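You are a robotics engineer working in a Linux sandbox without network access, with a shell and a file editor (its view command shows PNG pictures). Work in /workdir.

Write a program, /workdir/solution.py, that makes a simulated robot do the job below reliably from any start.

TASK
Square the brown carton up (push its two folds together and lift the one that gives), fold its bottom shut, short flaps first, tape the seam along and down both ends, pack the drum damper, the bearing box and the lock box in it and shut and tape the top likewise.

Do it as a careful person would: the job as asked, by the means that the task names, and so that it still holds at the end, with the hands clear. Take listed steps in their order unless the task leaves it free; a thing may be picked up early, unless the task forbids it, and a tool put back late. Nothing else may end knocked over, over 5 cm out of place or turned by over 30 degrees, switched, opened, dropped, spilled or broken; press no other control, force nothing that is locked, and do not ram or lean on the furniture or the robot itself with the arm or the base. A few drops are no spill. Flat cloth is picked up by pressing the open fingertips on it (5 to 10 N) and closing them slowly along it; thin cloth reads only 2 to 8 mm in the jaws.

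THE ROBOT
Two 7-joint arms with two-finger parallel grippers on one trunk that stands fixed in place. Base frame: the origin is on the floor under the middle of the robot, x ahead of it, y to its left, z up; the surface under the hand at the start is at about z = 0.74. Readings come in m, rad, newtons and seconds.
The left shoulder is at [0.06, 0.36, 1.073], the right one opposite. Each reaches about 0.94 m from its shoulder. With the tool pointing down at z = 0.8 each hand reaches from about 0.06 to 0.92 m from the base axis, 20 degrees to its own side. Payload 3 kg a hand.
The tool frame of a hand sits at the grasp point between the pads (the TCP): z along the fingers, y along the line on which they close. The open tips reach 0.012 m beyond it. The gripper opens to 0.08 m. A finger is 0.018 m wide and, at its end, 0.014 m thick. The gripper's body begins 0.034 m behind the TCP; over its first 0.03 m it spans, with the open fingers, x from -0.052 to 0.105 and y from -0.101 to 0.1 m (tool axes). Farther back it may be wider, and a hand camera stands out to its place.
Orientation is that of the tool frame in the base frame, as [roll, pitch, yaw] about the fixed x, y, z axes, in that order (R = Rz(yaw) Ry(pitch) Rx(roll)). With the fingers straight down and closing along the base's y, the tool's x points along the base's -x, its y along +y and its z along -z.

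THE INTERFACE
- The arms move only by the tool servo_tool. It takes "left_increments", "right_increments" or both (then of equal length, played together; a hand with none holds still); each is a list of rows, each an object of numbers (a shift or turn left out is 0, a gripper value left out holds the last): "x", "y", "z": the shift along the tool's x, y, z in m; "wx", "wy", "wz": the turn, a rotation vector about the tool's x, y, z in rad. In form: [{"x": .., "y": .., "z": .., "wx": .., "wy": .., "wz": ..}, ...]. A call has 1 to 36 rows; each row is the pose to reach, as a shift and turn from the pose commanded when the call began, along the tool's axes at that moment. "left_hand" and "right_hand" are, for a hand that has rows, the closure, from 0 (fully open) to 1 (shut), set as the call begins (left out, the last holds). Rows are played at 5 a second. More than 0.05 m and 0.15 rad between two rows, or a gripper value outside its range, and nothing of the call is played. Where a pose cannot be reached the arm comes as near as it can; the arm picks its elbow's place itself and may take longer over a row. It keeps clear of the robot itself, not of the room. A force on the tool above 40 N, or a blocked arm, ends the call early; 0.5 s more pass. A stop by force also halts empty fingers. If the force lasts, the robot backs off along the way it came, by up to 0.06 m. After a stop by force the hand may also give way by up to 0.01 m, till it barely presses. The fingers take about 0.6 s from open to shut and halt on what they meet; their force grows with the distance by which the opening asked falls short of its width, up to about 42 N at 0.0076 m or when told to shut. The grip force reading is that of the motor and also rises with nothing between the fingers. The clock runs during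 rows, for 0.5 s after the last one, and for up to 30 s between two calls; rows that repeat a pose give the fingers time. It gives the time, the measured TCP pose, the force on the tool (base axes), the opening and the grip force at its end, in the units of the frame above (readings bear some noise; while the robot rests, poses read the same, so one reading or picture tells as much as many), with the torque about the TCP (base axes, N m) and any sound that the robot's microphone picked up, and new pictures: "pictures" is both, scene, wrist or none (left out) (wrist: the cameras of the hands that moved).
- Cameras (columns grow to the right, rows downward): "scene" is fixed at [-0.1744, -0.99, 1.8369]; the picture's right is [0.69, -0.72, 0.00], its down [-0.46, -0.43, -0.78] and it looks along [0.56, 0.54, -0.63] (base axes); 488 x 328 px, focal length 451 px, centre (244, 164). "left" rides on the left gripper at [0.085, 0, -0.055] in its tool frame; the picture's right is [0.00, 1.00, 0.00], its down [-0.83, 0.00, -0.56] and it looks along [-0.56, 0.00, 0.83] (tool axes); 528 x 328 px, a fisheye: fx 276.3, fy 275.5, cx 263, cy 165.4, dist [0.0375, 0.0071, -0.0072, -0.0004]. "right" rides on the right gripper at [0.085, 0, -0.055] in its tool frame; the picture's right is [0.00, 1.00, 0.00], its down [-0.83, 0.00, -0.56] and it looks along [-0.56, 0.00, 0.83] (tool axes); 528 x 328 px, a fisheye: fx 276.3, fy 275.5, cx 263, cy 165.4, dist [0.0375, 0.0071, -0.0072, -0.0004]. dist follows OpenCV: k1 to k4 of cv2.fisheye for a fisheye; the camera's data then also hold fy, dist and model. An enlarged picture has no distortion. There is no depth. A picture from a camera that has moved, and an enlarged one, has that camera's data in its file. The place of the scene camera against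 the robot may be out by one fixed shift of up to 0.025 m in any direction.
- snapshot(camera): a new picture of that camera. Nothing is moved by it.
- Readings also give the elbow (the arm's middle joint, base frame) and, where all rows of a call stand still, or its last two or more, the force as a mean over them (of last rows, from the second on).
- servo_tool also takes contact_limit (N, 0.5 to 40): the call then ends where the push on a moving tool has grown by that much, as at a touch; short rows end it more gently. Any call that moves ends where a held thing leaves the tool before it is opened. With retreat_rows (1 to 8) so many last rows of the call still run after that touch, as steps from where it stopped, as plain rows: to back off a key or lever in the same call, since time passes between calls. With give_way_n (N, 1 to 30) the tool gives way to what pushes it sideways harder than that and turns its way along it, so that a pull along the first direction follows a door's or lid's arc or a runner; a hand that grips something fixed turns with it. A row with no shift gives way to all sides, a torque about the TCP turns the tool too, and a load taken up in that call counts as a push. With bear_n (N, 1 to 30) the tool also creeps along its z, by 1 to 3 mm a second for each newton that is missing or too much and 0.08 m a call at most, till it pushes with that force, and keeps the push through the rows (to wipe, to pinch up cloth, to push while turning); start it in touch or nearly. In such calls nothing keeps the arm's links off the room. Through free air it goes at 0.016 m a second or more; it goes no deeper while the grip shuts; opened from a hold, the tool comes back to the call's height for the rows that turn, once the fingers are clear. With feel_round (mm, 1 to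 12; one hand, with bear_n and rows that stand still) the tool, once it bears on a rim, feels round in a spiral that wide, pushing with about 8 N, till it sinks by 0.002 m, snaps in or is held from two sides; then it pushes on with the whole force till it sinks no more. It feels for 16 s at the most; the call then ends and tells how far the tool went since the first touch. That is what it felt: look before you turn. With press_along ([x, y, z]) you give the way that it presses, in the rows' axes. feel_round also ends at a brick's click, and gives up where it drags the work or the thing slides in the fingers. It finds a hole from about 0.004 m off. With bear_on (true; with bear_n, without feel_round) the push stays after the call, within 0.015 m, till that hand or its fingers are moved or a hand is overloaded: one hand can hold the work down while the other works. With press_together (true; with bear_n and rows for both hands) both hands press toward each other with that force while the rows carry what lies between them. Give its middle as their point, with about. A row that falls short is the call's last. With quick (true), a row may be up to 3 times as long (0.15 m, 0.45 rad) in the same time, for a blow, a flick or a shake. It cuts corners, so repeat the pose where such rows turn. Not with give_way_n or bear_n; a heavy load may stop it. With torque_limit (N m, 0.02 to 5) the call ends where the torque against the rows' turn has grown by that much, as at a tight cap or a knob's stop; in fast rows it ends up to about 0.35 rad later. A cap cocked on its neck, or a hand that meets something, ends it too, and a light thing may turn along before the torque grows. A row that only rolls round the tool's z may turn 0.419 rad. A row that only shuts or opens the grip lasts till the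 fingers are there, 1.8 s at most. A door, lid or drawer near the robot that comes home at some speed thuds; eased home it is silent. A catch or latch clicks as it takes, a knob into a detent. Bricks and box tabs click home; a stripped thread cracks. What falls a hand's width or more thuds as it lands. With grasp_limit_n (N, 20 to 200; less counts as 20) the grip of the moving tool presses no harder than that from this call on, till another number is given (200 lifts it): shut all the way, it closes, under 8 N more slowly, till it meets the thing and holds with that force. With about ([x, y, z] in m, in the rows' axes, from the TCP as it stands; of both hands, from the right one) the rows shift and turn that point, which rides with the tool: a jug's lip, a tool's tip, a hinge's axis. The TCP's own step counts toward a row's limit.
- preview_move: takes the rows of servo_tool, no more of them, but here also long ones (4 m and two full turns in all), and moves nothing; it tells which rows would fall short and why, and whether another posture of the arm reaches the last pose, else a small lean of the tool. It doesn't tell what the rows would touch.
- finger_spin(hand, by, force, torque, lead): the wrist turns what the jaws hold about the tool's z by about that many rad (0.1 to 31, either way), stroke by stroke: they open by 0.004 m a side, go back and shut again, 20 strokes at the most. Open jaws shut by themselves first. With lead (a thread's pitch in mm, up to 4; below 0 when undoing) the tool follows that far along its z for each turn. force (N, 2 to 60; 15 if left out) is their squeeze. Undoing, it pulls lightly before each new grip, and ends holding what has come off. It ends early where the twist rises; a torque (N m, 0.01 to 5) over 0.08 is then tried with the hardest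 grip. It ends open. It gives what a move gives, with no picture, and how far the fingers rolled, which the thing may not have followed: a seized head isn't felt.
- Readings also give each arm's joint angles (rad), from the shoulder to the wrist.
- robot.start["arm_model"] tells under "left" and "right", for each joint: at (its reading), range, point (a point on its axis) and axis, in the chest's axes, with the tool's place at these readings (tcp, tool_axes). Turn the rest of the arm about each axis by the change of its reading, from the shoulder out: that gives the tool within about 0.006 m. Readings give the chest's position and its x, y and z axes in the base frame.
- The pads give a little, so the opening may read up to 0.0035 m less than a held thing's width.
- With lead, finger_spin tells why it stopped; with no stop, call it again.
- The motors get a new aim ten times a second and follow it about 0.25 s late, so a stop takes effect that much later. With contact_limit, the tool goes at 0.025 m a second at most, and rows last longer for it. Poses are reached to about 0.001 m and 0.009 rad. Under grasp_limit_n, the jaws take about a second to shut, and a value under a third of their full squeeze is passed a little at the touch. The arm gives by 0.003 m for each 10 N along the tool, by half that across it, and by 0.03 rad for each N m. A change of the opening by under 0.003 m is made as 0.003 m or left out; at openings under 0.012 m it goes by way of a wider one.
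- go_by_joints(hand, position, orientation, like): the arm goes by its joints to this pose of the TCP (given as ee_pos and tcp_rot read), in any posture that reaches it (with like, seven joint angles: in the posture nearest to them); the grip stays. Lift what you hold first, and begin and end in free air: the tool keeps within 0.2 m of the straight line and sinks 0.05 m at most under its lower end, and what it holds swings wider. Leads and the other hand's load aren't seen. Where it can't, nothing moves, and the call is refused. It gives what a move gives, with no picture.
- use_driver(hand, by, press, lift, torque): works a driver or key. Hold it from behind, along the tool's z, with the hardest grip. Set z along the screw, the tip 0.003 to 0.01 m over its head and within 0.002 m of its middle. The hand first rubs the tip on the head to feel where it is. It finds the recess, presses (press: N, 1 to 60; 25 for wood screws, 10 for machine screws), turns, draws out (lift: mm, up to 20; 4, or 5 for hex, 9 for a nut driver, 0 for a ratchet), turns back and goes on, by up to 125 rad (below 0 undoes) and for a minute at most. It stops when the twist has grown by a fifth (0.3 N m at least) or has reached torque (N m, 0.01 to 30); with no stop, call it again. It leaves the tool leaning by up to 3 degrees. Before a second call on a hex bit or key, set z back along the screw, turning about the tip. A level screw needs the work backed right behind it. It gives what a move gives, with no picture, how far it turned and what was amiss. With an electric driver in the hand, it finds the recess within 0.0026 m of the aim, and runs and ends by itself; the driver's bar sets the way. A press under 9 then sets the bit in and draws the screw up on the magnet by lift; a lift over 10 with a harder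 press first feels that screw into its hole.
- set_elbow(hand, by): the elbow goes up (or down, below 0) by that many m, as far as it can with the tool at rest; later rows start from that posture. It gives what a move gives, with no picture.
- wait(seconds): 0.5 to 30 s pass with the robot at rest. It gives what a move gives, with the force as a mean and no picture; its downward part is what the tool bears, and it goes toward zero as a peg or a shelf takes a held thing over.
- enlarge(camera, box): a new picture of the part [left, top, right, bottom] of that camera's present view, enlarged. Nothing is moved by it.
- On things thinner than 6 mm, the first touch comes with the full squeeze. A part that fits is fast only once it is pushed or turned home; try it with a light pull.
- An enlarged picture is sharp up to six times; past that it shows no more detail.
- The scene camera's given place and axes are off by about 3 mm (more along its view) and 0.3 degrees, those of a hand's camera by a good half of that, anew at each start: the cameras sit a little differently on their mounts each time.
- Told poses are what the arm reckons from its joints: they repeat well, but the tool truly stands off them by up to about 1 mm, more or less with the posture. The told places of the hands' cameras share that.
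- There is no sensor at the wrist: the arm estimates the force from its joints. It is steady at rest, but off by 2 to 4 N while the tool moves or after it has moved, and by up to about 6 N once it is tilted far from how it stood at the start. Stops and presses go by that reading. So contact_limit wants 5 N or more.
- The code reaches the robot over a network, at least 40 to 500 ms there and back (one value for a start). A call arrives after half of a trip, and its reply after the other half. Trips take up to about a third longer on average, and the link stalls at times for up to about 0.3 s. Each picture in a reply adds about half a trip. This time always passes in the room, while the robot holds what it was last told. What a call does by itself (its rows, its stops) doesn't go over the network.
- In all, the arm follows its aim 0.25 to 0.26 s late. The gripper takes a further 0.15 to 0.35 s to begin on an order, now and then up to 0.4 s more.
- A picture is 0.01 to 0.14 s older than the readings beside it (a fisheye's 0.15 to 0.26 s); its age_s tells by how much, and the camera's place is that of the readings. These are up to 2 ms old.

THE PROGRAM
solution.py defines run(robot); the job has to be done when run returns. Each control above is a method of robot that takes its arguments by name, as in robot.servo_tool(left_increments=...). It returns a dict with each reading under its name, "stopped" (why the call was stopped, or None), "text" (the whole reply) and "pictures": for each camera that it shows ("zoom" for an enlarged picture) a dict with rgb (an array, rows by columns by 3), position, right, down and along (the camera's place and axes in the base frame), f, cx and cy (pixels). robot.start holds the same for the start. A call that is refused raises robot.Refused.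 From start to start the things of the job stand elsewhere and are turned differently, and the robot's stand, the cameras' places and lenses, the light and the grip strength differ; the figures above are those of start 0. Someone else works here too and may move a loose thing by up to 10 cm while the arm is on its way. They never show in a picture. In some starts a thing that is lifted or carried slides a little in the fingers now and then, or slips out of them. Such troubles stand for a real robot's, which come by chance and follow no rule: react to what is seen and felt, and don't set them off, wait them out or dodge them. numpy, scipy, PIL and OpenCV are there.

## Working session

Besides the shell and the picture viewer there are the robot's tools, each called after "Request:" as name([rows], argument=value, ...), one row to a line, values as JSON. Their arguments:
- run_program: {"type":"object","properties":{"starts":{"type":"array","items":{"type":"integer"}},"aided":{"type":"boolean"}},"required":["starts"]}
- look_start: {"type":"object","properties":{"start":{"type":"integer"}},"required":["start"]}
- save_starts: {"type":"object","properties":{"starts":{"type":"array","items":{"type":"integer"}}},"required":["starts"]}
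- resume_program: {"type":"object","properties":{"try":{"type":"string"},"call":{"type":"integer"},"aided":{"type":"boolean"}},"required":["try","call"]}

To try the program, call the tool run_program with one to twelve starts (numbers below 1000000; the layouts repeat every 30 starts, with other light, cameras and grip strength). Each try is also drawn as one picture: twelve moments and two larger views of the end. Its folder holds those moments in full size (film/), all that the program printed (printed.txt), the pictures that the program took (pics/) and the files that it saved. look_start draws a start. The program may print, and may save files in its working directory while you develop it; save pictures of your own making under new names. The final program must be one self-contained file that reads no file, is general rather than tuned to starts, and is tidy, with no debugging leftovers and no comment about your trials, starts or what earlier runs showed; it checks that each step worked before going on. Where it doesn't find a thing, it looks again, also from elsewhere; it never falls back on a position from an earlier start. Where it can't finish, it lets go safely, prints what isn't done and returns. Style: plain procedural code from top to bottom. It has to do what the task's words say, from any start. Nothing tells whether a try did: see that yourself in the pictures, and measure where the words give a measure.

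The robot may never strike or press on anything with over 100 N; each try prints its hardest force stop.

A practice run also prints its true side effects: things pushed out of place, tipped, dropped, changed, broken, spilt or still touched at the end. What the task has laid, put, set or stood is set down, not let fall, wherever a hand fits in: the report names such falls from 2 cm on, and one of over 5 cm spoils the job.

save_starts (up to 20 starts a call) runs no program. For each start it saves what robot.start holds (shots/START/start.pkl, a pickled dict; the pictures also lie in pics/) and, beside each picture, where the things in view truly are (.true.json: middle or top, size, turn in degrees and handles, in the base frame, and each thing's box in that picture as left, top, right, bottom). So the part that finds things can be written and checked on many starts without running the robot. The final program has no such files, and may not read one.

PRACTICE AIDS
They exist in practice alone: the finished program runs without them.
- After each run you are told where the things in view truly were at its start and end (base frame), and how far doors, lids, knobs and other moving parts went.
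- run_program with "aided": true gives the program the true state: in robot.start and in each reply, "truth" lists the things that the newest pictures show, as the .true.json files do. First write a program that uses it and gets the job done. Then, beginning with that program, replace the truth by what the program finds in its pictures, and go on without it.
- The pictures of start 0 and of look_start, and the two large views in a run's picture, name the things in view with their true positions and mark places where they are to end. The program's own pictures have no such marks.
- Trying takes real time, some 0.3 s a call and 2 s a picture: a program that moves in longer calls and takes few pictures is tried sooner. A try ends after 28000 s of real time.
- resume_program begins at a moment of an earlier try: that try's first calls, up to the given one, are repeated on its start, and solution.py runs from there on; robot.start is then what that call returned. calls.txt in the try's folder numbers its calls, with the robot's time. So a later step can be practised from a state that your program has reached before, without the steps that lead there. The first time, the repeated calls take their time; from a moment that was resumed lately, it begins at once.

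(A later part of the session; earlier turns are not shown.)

```bash
cd /workdir; sed -n 1,450p p3_job.py
```

```text
# ---------------------------------------------------------------- looking round

def survey():
    """Look over the table from above, and again from other places while something is missing."""
    lift_to(1.0)
    found = {}
    for x, y in ((0.55, 0.0), (0.6, 0.12), (0.55, -0.14)):
        travel(pose([x, y + 0.2, 1.1], downward(180)), pose([x, y - 0.36, 1.1], downward(180)), opening={hand: 0.08 for hand in HANDS})
        pictures = look()
        see_table(pictures)
        seen = {"carton": see_flat(pictures), "tape gun": see_gun(pictures), **{name: see_part(pictures, name) for name in PARTS}}
        found.update({name: thing for name, thing in seen.items() if thing is not None})
        if len(found) == len(seen):
            break
    must(len(found) == len(seen), "not found: " + ", ".join(name for name in seen if name not in found))
    S.flat, S.gun, S.parts = found["carton"], found["tape gun"], {name: found[name] for name in PARTS}
    S.spot = np.array([np.clip(S.edge + 0.115, 0.655, 0.67), np.clip(S.gun[1, 3] + 0.43, -0.08, -0.04)])


def viewing(hand, target, heading, tilt, distance):
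    """A tool pose whose camera looks at target, leaning back further where the arm needs it."""
    for lean in (tilt, 30, 45):
        axes = downward(heading, lean)
        T = pose(target - axes @ (CAMERA_PLACE + distance * CAMERA_VIEW), axes)
        if in_reach(hand, T):
            return T
    return pose(target - unit(target - shoulder(hand) * [1, 1, 0] - Z * target[2]) * 0.2 + Z * 0.26, downward(180))


def standing_by(hand, out=0.19):
    return pose([S.spot[0] - 0.04, S.spot[1] + out * SIDE[hand], 1.1], downward(90 * SIDE[hand], -10))


def stand_by(hands=HANDS):
    """Take the hands to where they are clear of the carton and look at it from both sides."""
    travel(**{hand: standing_by(hand) for hand in hands}, opening={hand: 0.08 for hand in hands})
    straighten(hands)


def check_carton(trouble):
    """Measure the carton, which should be about where and as S.carton says."""
    stand_by()
    for shift in ([-0.08, 0, 0.04], None):
        seen = see_carton(look(), S.carton)
        if seen is not None:
            S.carton = seen
            return seen
        must(shift is not None, trouble)
        go(*(shifted(S.aim[hand], shift) for hand in HANDS))


def rim():
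    """The frame in the middle of the carton's upper opening, level with the long flaps' hinges."""
    return S.carton.pose @ pose([0, 0, WALL / 2])


# ---------------------------------------------------------------- the parts

PACKING_LEAN = 12


def hand_points(T, width):
    """Points on the outside of the hand at T, with the jaws that far open."""
    body = [(x, y, z) for x in (-0.02, 0.02) for y in np.linspace(-0.1, 0.1, 11) for z in (-0.034, -0.07, -0.11)]
    wrist = [(0.045 * cos(a), 0.045 * sin(a), z) for a in range(0, 360, 45) for z in (-0.11, -0.16, -0.21)]
    fingers = [(x, side * (width / 2 + y), z) for x in (-0.009, 0.009) for side in (-1, 1) for y, z in ((0.014, 0.012), (0.026, -0.025))]
    block, camera = corners((-0.053, -0.016, -0.08), (-0.03, 0.016, -0.043)), corners((0.08, -0.015, -0.084), (0.105, 0.015, -0.055))
    return at(T, np.vstack([body, wrist, fingers, block, camera]))


def clearance(points, things):
    """The least distance from the points to the boxes round the things."""
    least = 1.0
    for thing in things:
        beyond = np.abs(at(inv(thing.pose), points) - Z * thing.size[2] / 2) - np.array(thing.size) / 2
        least = min(least, (np.linalg.norm(np.maximum(beyond, 0), axis=1) + np.minimum(beyond.max(axis=1), 0)).min())
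    return least


def obstacles(name, standing):
    """The other parts and the carton: still flat, or standing on the work spot with its long flaps spread."""
    carton = SimpleNamespace(pose=S.flat, size=(WALL + 2 * FLAP, LENGTH + WIDTH, 2 * BOARD))
    if standing:
        carton = SimpleNamespace(pose=on_table(*S.spot), size=(LENGTH + 0.02, WIDTH + 2 * FLAP, WALL + FLAP))
    return [part for other, part in S.parts.items() if other != name] + [carton]


def on_end(part):
    return part.size[2] > 0.06


def grips(part, packing):
    """Tool poses for a part, in its own frame.

    The hand does not fit into the carton. So for packing a part is taken at one end with the hand
    leaning back: over the carton the hand leans forward, and the part's other end hangs down to the floor.
    A part that stands on its end is taken aslant, to be laid down. The last grips are askew, for a far
    part that leaves the wrist no room: it turns into the jaws as they shut.
    """
    length, width, height = part.size
    if on_end(part):
        return [] if packing else [pose([0, 0, height - 0.015], downward(heading, -45)) for heading in (0, 90, 180, 270)]
    headings = (0, 90, 180, 270) if abs(length - width) < 0.002 else (0, 180)
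    if packing:
        back, up = min(length / 2 - 0.006, 0.05), max(height - 0.007, 0.019)
        tilt = next((a for a in range(10, 42) if (length / 2 + back) * sin(a) + up * cos(a) > 0.063), 44) - PACKING_LEAN
        return [pose(axes=rot(Z, heading)) @ pose([-back, 0, up], downward(0, tilt)) for heading in (headings[:1] if part.name == DAMPER else headings)]
    middle, end = [-0.02 * (part.name == DAMPER), 0, max(height - 0.012, 0.02)], 0.03 if part.name == DAMPER else length / 2 - 0.008
    ways = [(0, 0, 0), (0, 0, 20), (0, 180, -20), (end / 2, 0, 25), (end / 2, 180, -25), (end, 0, 25), (end, 180, -25), (end, 0, 38)]
    ways += [(end, 180, -33), (end, 15, 38), (end, -15, 38)]
    return [pose(middle, rot(Z, heading)) @ pose([-back, 0, 0], downward(camera, tilt)) for back, camera, tilt in ways for heading in headings]


def opening_for(part):
    return min(part.size[1] + 0.022, 0.08)


def best_grip(hand, part, packing, things):
    """The first of the grips within reach that has enough room round it, or the roomiest, and that room."""
    ways = grips(part, packing)
    ways = ([grip for grip in ways if in_reach(hand, part.pose @ grip)]
            or [grip for grip in ways if not packing and in_reach(hand, part.pose @ grip, 0.714)])
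    rated = [(grip, min(clearance(hand_points(part.pose @ grip, opening_for(part)), things), 0.012)) for grip in ways]
    return max(rated, key=lambda pair: pair[1], default=(None, -0.03))


def footprint(part, margin=0.0):
    x, y = np.array(part.size[:2]) / 2 + margin
    return at(part.pose, [(a, b, 0.005) for a in np.linspace(-x, x, 7) for b in (-y, 0, y)])


def is_ready(part):
    """Whether the part lies left of where the carton is worked on, and so that it can be taken for packing."""
    return footprint(part)[:, 1].min() > S.spot[1] + 0.2 and best_grip("left", part, True, obstacles(part.name, True))[1] > 0.005


def free_place(hand, part, grip, standing):
    """The best place for the part to wait at; if the hand reaches none, one from which the left hand can take it on."""
    things, rated = obstacles(part.name, standing), []
    for x in np.arange(S.edge + 0.06, 0.86, 0.03):
        for y in np.arange(S.spot[1] + 0.12, 0.5, 0.03):
            for yaw in (0, 45, 90):
                there = SimpleNamespace(name=part.name, size=part.size, pose=on_table(x, y, yaw))
                if is_table(footprint(there, 0.025)) and in_reach(hand, there.pose @ grip):
                    room = min(clearance(footprint(there), things) / 4, clearance(hand_points(there.pose @ grip, opening_for(part)), things), 0.012)
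                    if room > 0.003:
                        rated.append((is_ready(there), room - 0.01 * np.hypot(x - 0.72, y - 0.3) - 1e-5 * yaw, there.pose))
    must(rated, f"there is no free place for the {part.name}")
    return max(rated, key=lambda entry: entry[:2])[2]


def search_part(name):
    """Look for a part all over the table."""
    lift_to(1.0)
    stand_by(["right"])
    for x, y, heading in ((0.55, 0.2, 180), (0.62, 0.36, 180), (0.62, 0.1, 90), (0.5, 0.05, 180)):
        travel(pose([x, y, 1.1], downward(heading)), opening={"left": 0.08})
        part = see_part(look(), name)
        if part is not None:
            S.parts[name] = part
            return
    raise NotDone(f"the {name} is not to be seen")


def pick_up(hand, name, packing, standing):
    """Take a part, after a close look. Returns False if that has to be planned anew."""
    part = S.parts[name]
    grip = best_grip(hand, part, packing, obstacles(name, standing))[0]
    must(grip is not None, f"the {name} is out of reach")
    view = viewing(hand, part.pose[:3, 3], heading_of(hand, part.pose @ grip), 20, 0.26)
    if standing:
        travel(**{hand: raised(view, max(0, 0.99 - view[2, 3]))})
    travel(**{hand: view}, opening={hand: 0.08})
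    straighten([hand])
    seen = see_part(look([hand]), name, part)
    if seen is None:
        search_part(name)
        return False
    S.parts[name] = seen
    distance, angle = apart(seen.pose, part.pose)
    if distance > 0.02 or angle > 12 or seen.size != part.size:
        return False
    T = seen.pose @ grip
    down = (move(**{hand: way_to(hand, raised(T, 0.09)) + [raised(T, 0.04)]}, opening={hand: opening_for(part)})
            and move(**{hand: T}, step=0.01, rest=1, contact_limit=12))
    held = set_jaws(hand, 0) if down else 0
    length, (width, height) = PARTS[name][0], sorted(PARTS[name][1:], key=lambda side: abs(side - held))
    if abs(width - held) < 0.006:
        grip = pose(grip[:3, 3], rot(Z, -wrap(bearing_of(grip[:3, 1]), 90)) @ grip[:3, :3])
        grip = pose([0.015 - length / 2, 0, height / 2], downward(0, 45)) if on_end(seen) else grip
        seen.size = (length, width, height)
        S.held = SimpleNamespace(hand=hand, part=seen, grip=grip)
        return True
    set_jaws(hand, opening_for(part))
    search_part(name)
    return False


def still_held():
    if S.held is not None and (jaws(S.held.hand) < S.held.part.size[1] - 0.008 or "left the tool" in S.reply["text"]):
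        S.held = None
    return S.held is not None


def set_down(place, height):
    """Carry the held part to a place at that height above it and lower it till it stands on the table."""
    hand, part, T = S.held.hand, S.held.part, place @ S.held.grip
    start = raised(S.aim[hand], max(0.03, T[2, 3] + height - S.aim[hand][2, 3]))
    there = move(**{hand: [start] + way_to(hand, raised(T, height), start)}, rest=1) and move(**{hand: raised(T, 0.015)})
    if still_held():
        must(there, f"the {part.name} could not be carried to its place")
        move(**{hand: raised(T, -0.001)}, step=0.003, rest=1, contact_limit=8)
    if still_held():
        set_jaws(hand, opening_for(part))
        part.pose, S.held = place, None
        lift_to(TABLE + max(height, 0.14), [hand])
    else:
        search_part(part.name)


def make_ready(name, standing):
    """Move a part till it is ready; the right hand fetches what lies too far off for the left."""
    for _ in range(7):
        part = S.parts[name]
        if is_ready(part):
            return
        hand = "right" if best_grip("left", part, False, obstacles(name, standing))[0] is None else "left"
        other = HANDS[hand == "left"]
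        travel(**{other: standing_by(other, 0.36)})
        if pick_up(hand, name, False, standing):
            set_down(free_place(hand, S.held.part, S.held.grip, standing), 0.055)
    raise NotDone(f"the {name} could not be moved aside")


def clear_work_spot():
    for name in sorted(PARTS, key=lambda name: S.parts[name].pose[1, 3]):
        make_ready(name, False)


# ---------------------------------------------------------------- squaring the carton up

def find_flat_carton():
    lift_to(0.95)
    for shift in ([0, 0, 0], [-0.06, 0, 0.03], [0.03, -0.1, 0]):
        travel(*(shifted(standing_by(hand, 0.2), np.add(shift, [0, -0.1, 0])) for hand in HANDS), opening={hand: 0.08 for hand in HANDS})
        straighten()
        S.flat = see_flat(look())
        if S.flat is not None:
            return
    raise NotDone("the flat carton is not to be seen")


def pressing(hand, places):
    """Poses with shut fingers on the places, the wrist leaning toward the shoulder as far as the reach needs."""
    toward = unit(np.cross(Z, shoulder(hand) - places[0]))
    for lean in range(0, 30, 5):
        axes = rot(toward, lean) @ downward(90 * SIDE[hand])
        low = 0.009 * abs(axes[2, 0]) + 0.014 * abs(axes[2, 1])
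        poses = [pose(place + Z * low, axes) @ pose([0, 0, -0.012]) for place in places]
        if all(in_reach(hand, raised(T, 0.06)) for T in poses):
            break
    return poses


def slide_flat_carton():
    """Press both hands on the flat carton and slide it to the work spot."""
    goal = on_table(S.spot[0], S.spot[1] - WIDTH / 2)
    for attempt in range(5):
        find_flat_carton()
        distance, angle = apart(S.flat, goal)
        if distance < 0.015 and angle < 4:
            return
        path = [blend(S.flat, goal, s) for s in np.linspace(0, 1, 9)]
        ways = {hand: pressing(hand, [at(T, [-0.035, 0.12 * SIDE[hand], 2 * BOARD]) for T in path]) for hand in HANDS}
        travel(**{hand: raised(ways[hand][0], 0.06) for hand in HANDS}, opening={hand: 0 for hand in HANDS})
        if move(**{hand: raised(ways[hand][0], 0.012) for hand in HANDS}, step=0.02):
            depth = 0.003 + 0.001 * attempt
            if move(**{hand: raised(ways[hand][0], -depth) for hand in HANDS}, step=0.004, rest=2):
                move(**{hand: [raised(T, -depth) for T in ways[hand]] for hand in HANDS}, step=0.012, rest=2)
        move(*(raised(S.aim[hand], 0.03) for hand in HANDS), step=0.015)
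    raise NotDone("the flat carton could not be slid to the work spot")


def lift_fold(heights, squeeze):
    """Push the folds together and lift the right one, then bend the walls past square so that they spring back to it."""
    fold = S.flat @ pose([0, (LENGTH + WIDTH) / 2, 0])
    level = {hand: 0.0 for hand in HANDS}

    def tip(hand, y, z, tilt):
        return fold @ fingertip([0, y, z + level[hand]], downward(90 * SIDE[hand], -tilt), -1)

    def beside(out, left, right):
        return tip("left", out, left, 9), tip("right", -LENGTH - WIDTH - out, right, 12)

    def on_arc(angles, push):
        """The left hand stops the near wall; the right one carries the far fold round its wall's hinge."""
        ways = [], []
        for angle in angles:
            inward = np.interp(angle, (10, 18, 28, 40, 80), (push, push - 0.004, 0.004, 0.002, 0.001))
            radius = WIDTH - np.interp(angle, (70, 85), (0, 0.003))
            back = max(0, 0.036 - 0.065 * cos(angle) / sin(angle))
            ways[0].append(tip("left", back - inward, heights[0], 9))
            ways[1].append(tip("right", inward - LENGTH - radius * cos(angle), 0.004 + radius * sin(angle), np.interp(angle, (30, 90), (12, 24))))
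        return ways

    def pushing():
        return (reading("left", "contact_force") - reading("right", "contact_force")) @ fold[:3, 1] / 2

    travel(*beside(0.015, 0.08, 0.08), opening={hand: 0.04 for hand in HANDS})
    go(*beside(0.012, 0.007, 0.008), step=0.015, rest=1)
    move(*beside(0.012, 0.001, 0.002), step=0.001, rest=3)
    for hand, low in zip(HANDS, (0.0028, 0.0037)):
        level[hand] = float(np.clip(at(measured(hand), [-0.008, 0, 0.012])[2] - TABLE - low, -0.002, 0.002))
    go(*beside(0.008, *heights), step=0.004, rest=1)
    opened = move(*beside(-0.008, *heights), step=0.004, rest=1) and move(*on_arc([10], squeeze), step=0.008, rest=2) and pushing() > 6
    opened = opened and move(*on_arc([18, 28], squeeze), step=0.008, rest=2) and pushing() < 20
    if not opened:
        move(*beside(-0.006, *heights), step=0.006)
        move(*beside(0.015, *heights), step=0.006)
        return False
    go(*on_arc(range(40, 101, 10), squeeze), step=0.008, turn=3.5, rest=1)
    go([shifted(S.aim["left"], [0, 0.03, 0.01]), shifted(S.aim["left"], [0, 0.07, 0.15])])
    move(right=on_arc([110, 120, 128, 134], squeeze)[1], step=0.008, rest=30)
    go(right=on_arc([125, 115, 105, 95, 85, 75], squeeze)[1], step=0.01)
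    go(right=shifted(S.aim["right"], [0, -0.04, 0.05]), step=0.02)
    lying = fold @ pose([0, -LENGTH / 2, WIDTH / 2 + BOARD], np.column_stack([Y, -Z, -X]))
    S.carton = SimpleNamespace(pose=lying, shear=0.05, short=0, long=[0, 0], lower=0)
    return True


def square_up():
    for heights, squeeze in (((0.0046, 0.0098), 0.012), ((0.0042, 0.009), 0.015), ((0.0052, 0.0106), 0.015), ((0.0038, 0.0082), 0.017)):
        slide_flat_carton()
        if lift_fold(heights, squeeze):
            must(abs(check_carton("the carton did not open").shear) < 0.3, "the carton does not stay square")
            return
    raise NotDone("the carton's folds do not give")


# ---------------------------------------------------------------- turning the carton

def lowest(C):
    return min(at(C, panel)[:, 2].min() for panel in panels(S.carton))


def quarter_turn(hold, trouble):
    """Clamp the carton between the hands at hold (in its frame) and tip its top away from the robot."""
    C = S.carton.pose
    axis = np.argmax(np.abs(C[1, :3]))
    across = C[:3, axis] * np.sign(C[1, axis])
    half = (LENGTH, WIDTH)[axis] / 2 + BOARD
    start = pose(at(C, hold), rot(Z, bearing_of(across) - 90))
    carried = inv(start) @ C

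    def clamp(frames, gap):
        return {hand: [T @ pose(axes=rot(Y, -38)) @ fingertip([0, SIDE[hand] * (half + gap), 0], downward(90 * SIDE[hand], -46), -1)
                       for T in frames] for hand in HANDS}

    path = []
    for s in np.linspace(0, 1, 13):
        T = blend(start, pose([*S.spot, 0]), s) @ pose(axes=rot(Y, 90 * s))
        path.append(raised(T, TABLE + 0.012 - lowest(T @ carried)))
    end = raised(path[-1], -0.012)
    above = clamp([raised(start, 0.09)], 0.06)
    travel(**{hand: above[hand][0] for hand in HANDS}, opening={hand: 0.045 for hand in HANDS})
    go(**clamp([start], 0.02))
    go(**clamp([start], -0.005), step=0.005, rest=2)
    go(**clamp(path, -0.005), step=0.02, rest=1)
    move(**clamp([raised(end, -0.002)], -0.005), step=0.004, rest=2)
    go(**clamp([end], 0.025), step=0.01)
    go(**clamp([raised(end, 0.1) @ pose(axes=rot(Y, -45))], 0.06))
    S.carton.pose = end @ carried
    check_carton(trouble)


def carry_by_flap(goal):
    """Pinch the upright long flap on the carton's -y side with the right hand and slide the carton's rim to goal."""
    start, pinch = rim(), pose([0, -(WIDTH + BOARD) / 2, 0.064], downward(180))
    travel(right=raised(start @ pinch, 0.05), opening={"right": 0.04})
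    go(right=start @ pinch, step=0.02)
    must(0.001 < set_jaws("right", 0) < 0.008, "the fingers missed the long flap")
    move(right=[raised(blend(start, goal, s), 0.001) @ pinch for s in np.linspace(0, 1, 10)] + [goal @ pinch], step=0.015, turn=6, rest=1)
    reached = S.aim["right"] @ inv(pinch)
    S.carton.pose = pose([*reached[:2, 3], S.carton.pose[2, 3]], rot(Z, bearing_of(reached[:3, 0])))
    set_jaws("right", 0.04)
    go(right=raised(S.aim["right"], 0.05))


def bring_to_spot(trouble):
    """Have the standing carton on the work spot with its length pointing away from the robot."""
    for _ in range(3):
        goal = pose([*S.spot, rim()[2, 3]])
        distance, angle = apart(rim(), goal)
        if distance < 0.015 and angle < 4:
            return
        carry_by_flap(goal)
        check_carton(trouble)
    raise NotDone(trouble)


def turn_upright():
    """Two quarter turns take the carton from its open end onto its taped one."""
    quarter_turn([0, 0, 0.005], "the carton did not come to stand on its end")
    quarter_turn([0, 0, -0.022], "the carton did not come to stand on its bottom")
    S.carton = SimpleNamespace(pose=S.carton.pose @ pose(axes=rot(Y, 180)), shear=-S.carton.shear, short=0, long=[0, 0], lower=90)
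    bring_to_spot("the upright carton could not be brought to the work spot")


# ---------------------------------------------------------------- the flaps

def on_flap(out, half, angle, radius):
    """The point on the outer face of the flap hinged at out * half, and that face's normal. 0 is upright, 90 shut."""
    along, normal = Z * cos(angle) - out * sin(angle), out * cos(angle) + Z * sin(angle)
    return out * half + along * radius + normal * BOARD, normal


def crease_short_flaps():
    """Bend both short flaps far in, so that they rest more than half shut. The carton's length lies across.

    The hands push along one line, since the carton, open at both ends, would otherwise be sheared flat.
    """
    def tips(angles, out=0.0, up=0.0):
        ways = [], []
        for hand, way in zip(HANDS, ways):
            axes = rot(Y, 38 * SIDE[hand]) @ downward(90)
            for angle in angles:
                place, normal = on_flap(SIDE[hand] * X, LENGTH / 2, angle, np.interp(angle, (0, 60), (0.055, 0.04)))
                place = place + normal * (out + 0.012 * abs(normal @ axes[:, 1])) + [0, 0.03, up - BOARD]
                way.append(rim() @ pose(place, axes) @ pose([0, 0, -0.012]))
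        return ways

    travel(*(way[0] for way in tips([0], 0.04, 0.05)), opening={hand: 0 for hand in HANDS})
    go(*tips([0], 0.012), step=0.02)
    go(*tips([0, 20, 40, 60, 80, 100, 115, 125]), step=0.008, rest=10)
    go(*tips([110, 90, 70, 55]), step=0.015)
    go(*tips([55], 0.07, 0.04))
    S.carton.short = 65


def press_short_flaps():
    """Hold both creased short flaps down with the right hand's open fingers."""
    hold = rim() @ pose([0, -0.042, 0.011], downward(-90))
    travel(right=raised(hold, 0.1), opening={"right": 0.08})
    go(right=raised(hold, 0.045))
    go(right=hold, step=0.008, rest=2)


def fold_short_flaps():
    """Fold both short flaps in at once; the right hand is left holding them down.
```

```bash
cd /workdir; sed -n 450,883p p3_job.py
```

```text
    It straddles the far flap and pulls it down, while the left hand pushes the near one
    a little ahead, so that the right hand's free finger lands on it.
    """
    def holder(angle, out=0.0):
        place = on_flap(X, LENGTH / 2, angle, 0.06)[0] - BOARD * Z
        return rim() @ pose(place + [out - 0.04, -0.045, 0], downward(-90, -6)) @ pose([0, 0, -0.012])

    def pusher(angle, out=0.0):
        place = on_flap(-X, LENGTH / 2, angle, 0.056)[0] - BOARD * Z
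        lean, behind = rot(Y, -15), np.interp(angle, (75, 90), (0.054, 0.04))
        return rim() @ pose(place + [-out, 0.045, 0] - lean @ X * behind, lean @ downward(90, -5)) @ pose([0, 0, -0.012])

    travel(raised(pusher(0, 0.018), 0.06), raised(holder(0, 0.018), 0.06), opening={hand: 0.08 for hand in HANDS})
    go(pusher(0, 0.018), holder(0, 0.018), step=0.02)
    S.carton.short = 45
    go([pusher(a) for a in (0, 15, 35, 55, 72, 85, 90, 90)], [holder(a) for a in (0, 15, 30, 40, 50, 62, 75, 90)], step=0.006, rest=2)
    go([shifted(S.aim["left"], [-0.012, 0.005, 0.025]), shifted(S.aim["left"], [-0.04, 0.07, 0.1])], step=0.025)


def at_long_flap(hand, angle):
    """The pose in which the hand's fingertips bear on the long flap of its side."""
    place, normal = on_flap(SIDE[hand] * Y, WIDTH / 2, angle, np.interp(angle, (-78, 0, 45), (0.055, 0.064, 0.048)))
    axes = downward(90 * SIDE[hand], np.interp(angle, (-78, 0, 45, 90), (-75, -60, -60, -47)))
    return rim() @ pose(place + normal * 0.008 * abs(normal @ axes[:, 0]), axes) @ pose([0, 0, -0.012])


def at_flap_edge(hand, angle):
    """The pose in which the fingers' ends bear on the long flap's edge, so that they also press the carton down."""
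    corner = on_flap(SIDE[hand] * Y, WIDTH / 2, angle, FLAP - 0.003)[0]
    return rim() @ pose(corner, downward(90 * SIDE[hand], np.interp(angle, (15, 45), (-35, -47)))) @ pose([0.001, 0, -0.012])


def fold_long_flap(hand, along):
    """Fold the long flap on the hand's side shut from where it rests, that far along it, and keep it down."""
    rest, S.carton.long[HANDS.index(hand)] = S.carton.long[HANDS.index(hand)], 45
    if -20 < rest < 40:
        path = [at_flap_edge(hand, a) for a in np.linspace(rest - 5, 45, 8)] + [at_long_flap(hand, a) for a in (65, 78, 90)]
        before = path[0] @ pose([0, 0, -0.015])
    else:
        path = [at_long_flap(hand, a) for a in np.linspace(max(rest - 15, -80), 90, 12)]
        before = shifted(path[0], [0, 0.04 * SIDE[hand], 0.015])
    before, *path = (shifted(T, rim()[:3, 0] * along) for T in [before] + path)
    travel(**{hand: shifted(before, [0, 0.02 * SIDE[hand], rim()[2, 3] + 0.14 - before[2, 3]])}, opening={hand: 0.064})
    go(**{hand: before}, step=0.025)
    go(**{hand: path}, step=0.006, rest=2)


def bear_down(at_height):
    """Lower the left hand from just over the shut flaps till it presses on them, and return that push."""
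    free = reading("left", "contact_force")[2]
    for z in np.arange(-0.002, -0.0105, -0.001):
        go(at_height(z), step=0.008, rest=2)
        push = reading("left", "contact_force")[2] - free
        if push > 8.5:
            break
    return push


def fold_long_flaps():
    """Fold the long flaps over the short ones; the left hand is left holding both, a finger on either side of the seam."""
    def across_seam(z, y=0.0):
        return rim() @ fingertip([-0.07, y, z], downward(180, -40), 1)

    fold_long_flap("left", 0)
    lift_to(rim()[2, 3] + 0.13, ["right"])
    fold_long_flap("right", 0.05)
    go([at_long_flap("left", a) for a in (75, 60, 45, 30, 15)], step=0.02)
    go(shifted(S.aim["left"], [-0.04, 0.04, 0.05]))
    travel(across_seam(0.1, 0.03), opening={"left": 0.08})
    go([across_seam(0.058, 0.024), across_seam(0.032)], step=0.012, contact_limit=20)
    go(across_seam(0.022), rest=3, opening={"left": 0.052})
    must(bear_down(across_seam) < 25, "the long flaps do not lie shut under the hand")
    go(right=[shifted(S.aim["right"], [0, -0.01, 0.03]), shifted(S.aim["right"], [0, -0.14, 0.14])])
    S.carton.short, S.carton.long = 90, [90, 90]


def fold_shut(hold_short_flaps):
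    """Have the right hand hold the short flaps down, unless a long flap lies over them already, and fold the long ones."""
    for _ in range(3):
        try:
            if max(S.carton.long) < 25:
                hold_short_flaps()
            fold_long_flaps()
            return
        except NotDone as trouble:
            print(f"Folding the flaps anew: {trouble}.")
            back_off()
            check_carton("the carton was upset while its flaps were folded")
    raise NotDone("the flaps could not be folded shut")


def shut_bottom():
    crease_short_flaps()
    must(check_carton("the carton was upset while its bottom was folded").short > 50, "the short bottom flaps did not fold")
    bring_to_spot("the carton could not be turned round")
    fold_shut(press_short_flaps)


def spread_long_flaps():
    """Bend both long top flaps outward, so that the hand gets down to the rim."""
    def inside(angles, up=0.0):
        ways = []
        for hand in HANDS:
            out, axes = SIDE[hand] * Y, downward(90 * SIDE[hand], -12)
            places = [on_flap(out, WIDTH / 2, -angle, 0.052) for angle in angles]
            ways.append([rim() @ pose(place - normal * (BOARD + 0.008 * abs(normal @ axes[:, 0])) + up * Z, axes) @ pose([0, 0, -0.012])
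                         for place, normal in places])
        return ways

    travel(*(way[0] for way in inside([-14], 0.05)), opening={hand: 0.064 for hand in HANDS})
    go(*inside([-14]), step=0.02)
    go(*inside([0, 15, 30, 45, 60, 75, 90, 105, 120, 130]), step=0.008, rest=6)
    go(*inside([110, 90, 70, 55]), step=0.012)
    go(*(raised(S.aim[hand], 0.07) for hand in HANDS))
    S.carton.long = [-70, -70]
    must(max(check_carton("the top flaps did not spread").long) < -45, "the top flaps did not spread")


# ---------------------------------------------------------------- packing

# Where the hand lets each part go, in the rim's frame: x, y and its camera's heading.
BERTHS = {DAMPER: (-0.04, -0.027, -9), BEARING: (0.055, 0.012, 180), LOCK: (-0.056, 0.016, 0)}


def lower_into_carton(part):
    """Carry the held part over the carton and down till the hand meets the rim. Returns whether it got that low."""
    x, y, heading = BERTHS[part.name]
    for side, height in ((1, 0.17), (-1, 0.06)):
        T = rim() @ pose([x, y * side, -0.03], downward(heading * side, -PACKING_LEAN))
        start = raised(S.aim["left"], T[2, 3] + height - S.aim["left"][2, 3])
        if not move([start] + way_to("left", raised(T, height), start) + [raised(T, 0.06)], step=0.03, rest=1):
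            return False
        move(T, step=0.006, rest=1, contact_limit=15)
        middle = at(measured("left") @ inv(S.held.grip), Z * part.size[2] / 2)
        if middle[2] - part.size[2] / 2 < TABLE + 2 * BOARD + 0.043:
            return True
    return False


def pack(name):
    for _ in range(8):
        make_ready(name, True)
        if not pick_up("left", name, True, True):
            continue
        part = S.held.part
        if lower_into_carton(part) and still_held():
            set_jaws("left", part.size[1] + 0.008)
            S.held = None
        lift_to(rim()[2, 3] + 0.14, ["left"])
        if still_held():
            set_down(part.pose, 0.24)
        check_carton("the carton was upset while it was packed")
        if see_inside(look(), name):
            del S.parts[name]
            return
        search_part(name)
    raise NotDone(f"the {name} could not be packed")


# ---------------------------------------------------------------- taping

# The tool pose in the gun's frame. The hand leans over the handle, so that the heavy nose has no room to sink.
GUN_HOLD = pose(GUN_GRIP, downward(180, -20))


def find_gun():
    """Look at the tape gun from close by until it is seen twice in one place."""
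    for attempt in range(7):
        heading = 180 + np.clip(bearing_of(S.gun[:3, 0]), -30, 30)
        travel(right=viewing("right", S.gun[:3, 3], heading, 0, 0.34), opening={"right": 0.08})
        straighten(["right"])
        seen = see_gun(look(["right"]))
        if seen is None:
            travel(right=pose([0.52 + 0.06 * (attempt % 2), -0.3 - 0.05 * attempt, 1.12], downward(180)))
            seen = see_gun(look(["right"]))
            S.gun = S.gun if seen is None else seen
            continue
        distance, angle = apart(seen, S.gun)
        S.gun = seen
        if distance < 0.02 and angle < 10:
            return
    raise NotDone("the tape gun is not to be seen lying on its side")


def grip_gun(grip):
    T = S.gun @ grip
    down = (move(right=way_to("right", raised(T, 0.1)) + [raised(T, 0.04)], opening={"right": 0.048})
            and move(right=T, step=0.01, rest=1, contact_limit=12))
    S.gun_in_hand = down and abs(set_jaws("right", 0) - GUN_HANDLE) < 0.004
    if not S.gun_in_hand:
        release_gun()
    return S.gun_in_hand


def release_gun():
    set_jaws("right", 0.048)
    S.gun_in_hand = False
    lift_to(max(S.aim["right"][2, 3] + 0.05, TABLE + 0.2), ["right"])


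def gun_held():
    S.gun_in_hand = S.gun_in_hand and jaws("right") > GUN_HANDLE - 0.008 and reading("right", "gripper_force") > 5
    return S.gun_in_hand


def slide_gun_home():
    """Slide a gun that has fallen toward its place, as far as the wrist can turn it."""
    for share in (1, 0.75, 0.5, 0.25):
        there = blend(S.gun, S.gun_home, share)
        for grip in (GUN_HOLD, pose(GUN_GRIP, downward(180, 5)), pose(GUN_GRIP, downward(0, 15)), pose(GUN_GRIP, downward(0, -5))):
            turn = heading_of("right", there @ grip) - heading_of("right", S.gun @ grip)
            if in_reach("right", S.gun @ grip) and in_reach("right", there @ grip) and abs(turn) < 181:
                if grip_gun(grip):
                    move(right=[raised(blend(S.gun, there, s), 0.003) @ grip for s in np.linspace(0, 1, 9)] + [there @ grip], step=0.02, rest=1)
                    release_gun()
                    S.gun = there
                return
    raise NotDone("the tape gun lies out of reach")


def take_gun():
    for _ in range(7):
        find_gun()
        S.gun_home = S.gun if S.gun_home is None else S.gun_home
        if apart(S.gun, S.gun_home)[1] > 45:
            slide_gun_home()
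        elif grip_gun(GUN_HOLD):
            return
    raise NotDone("the tape gun could not be taken")


def put_gun_back():
    """Lay the gun, held flat, where it lay at first, and see to it if it has left the fingers on the way."""
    T = S.gun_home @ pose(GUN_ROLLER) @ S.roller
    if gun_held():
        move(right=[raised(T, 0.035), raised(T, 0.015)], step=0.03, rest=1)
    if gun_held():
        move(right=raised(T, -0.001), step=0.002, rest=1, contact_limit=9)
    release_gun()
    for _ in range(5):
        find_gun()
        distance, angle = apart(S.gun, S.gun_home)
        if distance < 0.02 and angle < 12:
            return
        slide_gun_home()
    raise NotDone("the tape gun could not be put back")


def gun_at(x, z, lean, y=0.0):
    """The tool pose with the roller's axle at x, y, z from the middle of the seam and the handle leaning toward the robot."""
    return S.seam @ pose([x, y, z], rot(Y, -lean) @ np.column_stack([-Z, X, -Y])) @ S.roller


def roller_place(T):
    return at(inv(S.seam) @ T @ inv(S.roller), [0, 0, 0])


def beside_carton():
    """Tool poses low over the table, from the gun held flat to its hanging with the roller down."""
    low = TABLE + 0.055 - S.seam[2, 3]
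    flat, hanging = S.seam @ pose([0.16, -0.33, low + 0.01]), gun_at(0.14, low, 6, -0.23) @ inv(S.roller)
    return [raised(blend(flat, hanging, s), 0.015 * sin(180 * s)) @ S.roller for s in np.linspace(0, 1, 7)]


def bring_gun():
    """Carry the gun behind the carton's far end. Returns whether it still sits in the hand as it was taken."""
    S.seam, S.roller = rim() @ pose([0, 0, BOARD / 2]), pose(-GUN_ROLLER) @ GUN_HOLD
    lane = beside_carton()
    for path in ([raised(S.aim["right"], 0.035)] + lane + [shifted(lane[-1], S.seam[:3, 1] * 0.23)], [gun_at(0.132, -WALL / 2, 3)]):
        there = move(right=path, step=0.03, turn=7, rest=2)
        if not gun_held():
            return False
        slid = see_slide(look(["right"])[0])
        S.roller = pose([-slid, 0, 0]) @ S.roller
        if slid or not there:
            return False
    return True


def withdraw_gun():
    """Take the gun off the carton, from wherever the roller is, and hold it flat beside it."""
    x, y, z = roller_place(S.aim["right"])
    if abs(y) < 0.1:
        clear = shifted(S.aim["right"], S.seam[:3, :3] @ [np.clip(x, -0.02, 0.01), 0, 0.04 if z > -0.02 else 0.008])
        move(right=clear, step=0.01)
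        move(right=shifted(clear, S.seam[:3, 1] * -0.16), step=0.02)
    if gun_held() and S.aim["right"][2, 2] > -0.6:
        move(right=beside_carton()[::-1], step=0.03, turn=7)


def lay_tape():
    """Roll a strip up the far end, along the seam and down the near end, while the left hand holds the flaps shut.

    On the ends the roller's pressure is told by its lag behind the aim, on the seam by the force reading.
    The tape is heard to rip off the roll as it is laid, and to snap where it is cut.
    """
    def lag():
        return roller_place(measured("right"))[0] - roller_place(S.aim["right"])[0]

    def from_side(z):
        return S.seam @ fingertip([0.02, 0.055, z], downward(90, -45), 1)

    def roll(path, step=0.004):
        go(right=path, step=step, turn=3.5, rest=2)
        must(gun_held() and jaws("right") < handle + 0.0023, "the roller is caught")
        return S.sounds

    leg, handle, slack, weight, start, strip = -WALL / 2, jaws("right"), lag(), reading("right", "contact_force")[2], [], []
    for x in (0.116, 0.112, 0.112, 0.112):
        start += roll(gun_at(x, leg, 3))
        lack = 0.1187 - x - (lag() - slack) + 0.002 * ("rip" not in start)
        S.seam = S.seam @ pose([-np.clip(lack, -0.005, 0.005), 0, 0])
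        if x < 0.115 and abs(lack) < 0.0015:
            break
    start += roll(gun_at(0.112, leg + 0.01, 3), 0.005)
    must(start[-1:] == ["rip"], "the tape does not stick")
    for z in np.arange(0.008, 0.04, 0.003):
        strip += roll(gun_at(0.112, z, 3))
        if lag() - slack < 0.0025:
            break
    S.roller = pose([0.008 - z, 0, 0]) @ S.roller
    strip += roll([gun_at(0.11, 0.015, 3), gun_at(0.099, 0.015, 3)])
    for x, tries in ((0.099, 6), (0.08, 2), (0.055, 2), (0.02, 1)):
        for _ in range(tries):
            strip += roll(gun_at(x, 0.0115, 3), 0.005)
            lack = 10 - (reading("right", "contact_force")[2] - weight)
            if abs(lack) < 3:
                break
            S.roller = pose([np.clip(lack * 0.00018, -0.002, 0.002), 0, 0]) @ S.roller
    go([shifted(S.aim["left"], [-0.01, 0, 0.025]), shifted(S.aim["left"], [-0.02, 0.08, 0.05])], step=0.02)
    go([S.seam @ pose([-0.07, 0.14, 0.08], downward(150)), S.seam @ pose([-0.02, 0.13, 0.07], downward(95, -10)), from_side(0.02)], opening={"left": 0.064})
    bear_down(from_side)
    for part in np.split(np.linspace(0, 1, 12), 2):
        strip += roll([gun_at(0.02 - 0.12 * s, 0.0115 - 0.0015 * s, 3 + 32 * s) for s in part], 0.006)
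    strip += roll([gun_at(-0.112, 0.011, 40), gun_at(-0.124, 0.007, 48), gun_at(-0.128, -0.003, 54), gun_at(-0.128, -0.012, 60), gun_at(-0.125, -0.012, 60)])
    slack = lag()
    for x in np.arange(-0.121, -0.104, 0.002):
        strip += roll(gun_at(x, -0.012, 60))
        if slack - lag() > 0.003 or jaws("right") > handle + 0.0009:
            break
    S.seam = S.seam @ pose([x + 0.12, 0, 0])
    strip += roll(gun_at(-0.118, leg + 0.016, 60))
    must("snap" not in strip and strip.count("rip") > 7, "the strip broke on the way")
    end = roll(gun_at(-0.117, leg, 60))
    for x, lean in ((-0.1185, 42), (-0.1175, 38), (-0.116, 36), (-0.114, 36), (-0.112, 36)):
        end += roll(gun_at(x, leg, lean), 0.005)
        if end[-1:] == ["snap"]:
            return
    raise NotDone("the blade did not cut the tape")


def check_tape():
    """Look at the seam from both sides and at both ends of the carton. Returns whether the tape lies all along."""
    pictures = look()
    for hand, end in zip(HANDS, (-1, 1)):
        view = rim() @ pose([0.145 * end, 0, 0.07], downward(90 - 90 * end, 8 * end))
        travel(**{hand: raised(view, 0.05)})
        go(**{hand: view})
        pictures += look([hand])
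        stand_by([hand])
    return see_tape(pictures)


def tape_seam(which):
    S.gun_home = None
    for _ in range(7):
        take_gun()
        if not bring_gun():
            withdraw_gun()
            put_gun_back()
            continue
        try:
            lay_tape()
            whole = True
        except NotDone as trouble:
            print(f"Taping the {which} anew: {trouble}.")
            whole = False
        withdraw_gun()
        go([raised(S.aim["left"], 0.08), shifted(S.aim["left"], [-0.02, 0.1, 0.15])], step=0.03)
        put_gun_back()
        shut = min(check_carton(f"the carton was upset while its {which} was taped").long) > 65
        if whole and shut and check_tape():
            S.carton.short, S.carton.long = 90, [90, 90]
            return
        fold_shut(press_short_flaps)
    raise NotDone(f"the tape does not hold the {which} shut")


# ---------------------------------------------------------------- the job

def let_go():
    """Put down what is held and take the hands away."""
    back_off()
    try:
        if gun_held():
            withdraw_gun()
            put_gun_back()
        if still_held():
            set_down(S.held.part.pose, 0.24)
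    except NotDone as trouble:
        print(f"While letting go: {trouble}.")
    move(opening={hand: 0.08 for hand in HANDS}, rest=4)
    lift_to(1.05)


STEPS = (
    ("finding the things", survey),
    ("clearing a place to work on", clear_work_spot),
    ("squaring the carton up", square_up),
    ("standing it bottom up", lambda: quarter_turn([0, -0.01, 0], "the carton did not come to stand bottom up")),
    ("folding the bottom shut", shut_bottom),
    ("taping the bottom", lambda: tape_seam("bottom")),
    ("turning the carton upright", turn_upright),
    ("spreading the top flaps", spread_long_flaps),
    ("packing the drum damper", lambda: pack(DAMPER)),
    ("packing the bearing box", lambda: pack(BEARING)),
    ("packing the lock box", lambda: pack(LOCK)),
    ("folding the top shut", lambda: fold_shut(fold_short_flaps)),
    ("taping the top", lambda: tape_seam("top")),
)


def run(robot):
    S.robot, S.reply, S.sounds, S.held, S.gun_in_hand = robot, robot.start, [], None, False
    S.aim = {hand: measured(hand) for hand in HANDS}
    for number, (_, step) in enumerate(STEPS):
        try:
            step()
        except (NotDone, robot.Refused) as trouble:
            print(f"Stopped: {trouble}. Not done: " + "; ".join(name for name, _ in STEPS[number:]) + ".")
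            let_go()
            return
    print("The carton is packed and taped at the bottom and the top.")
```

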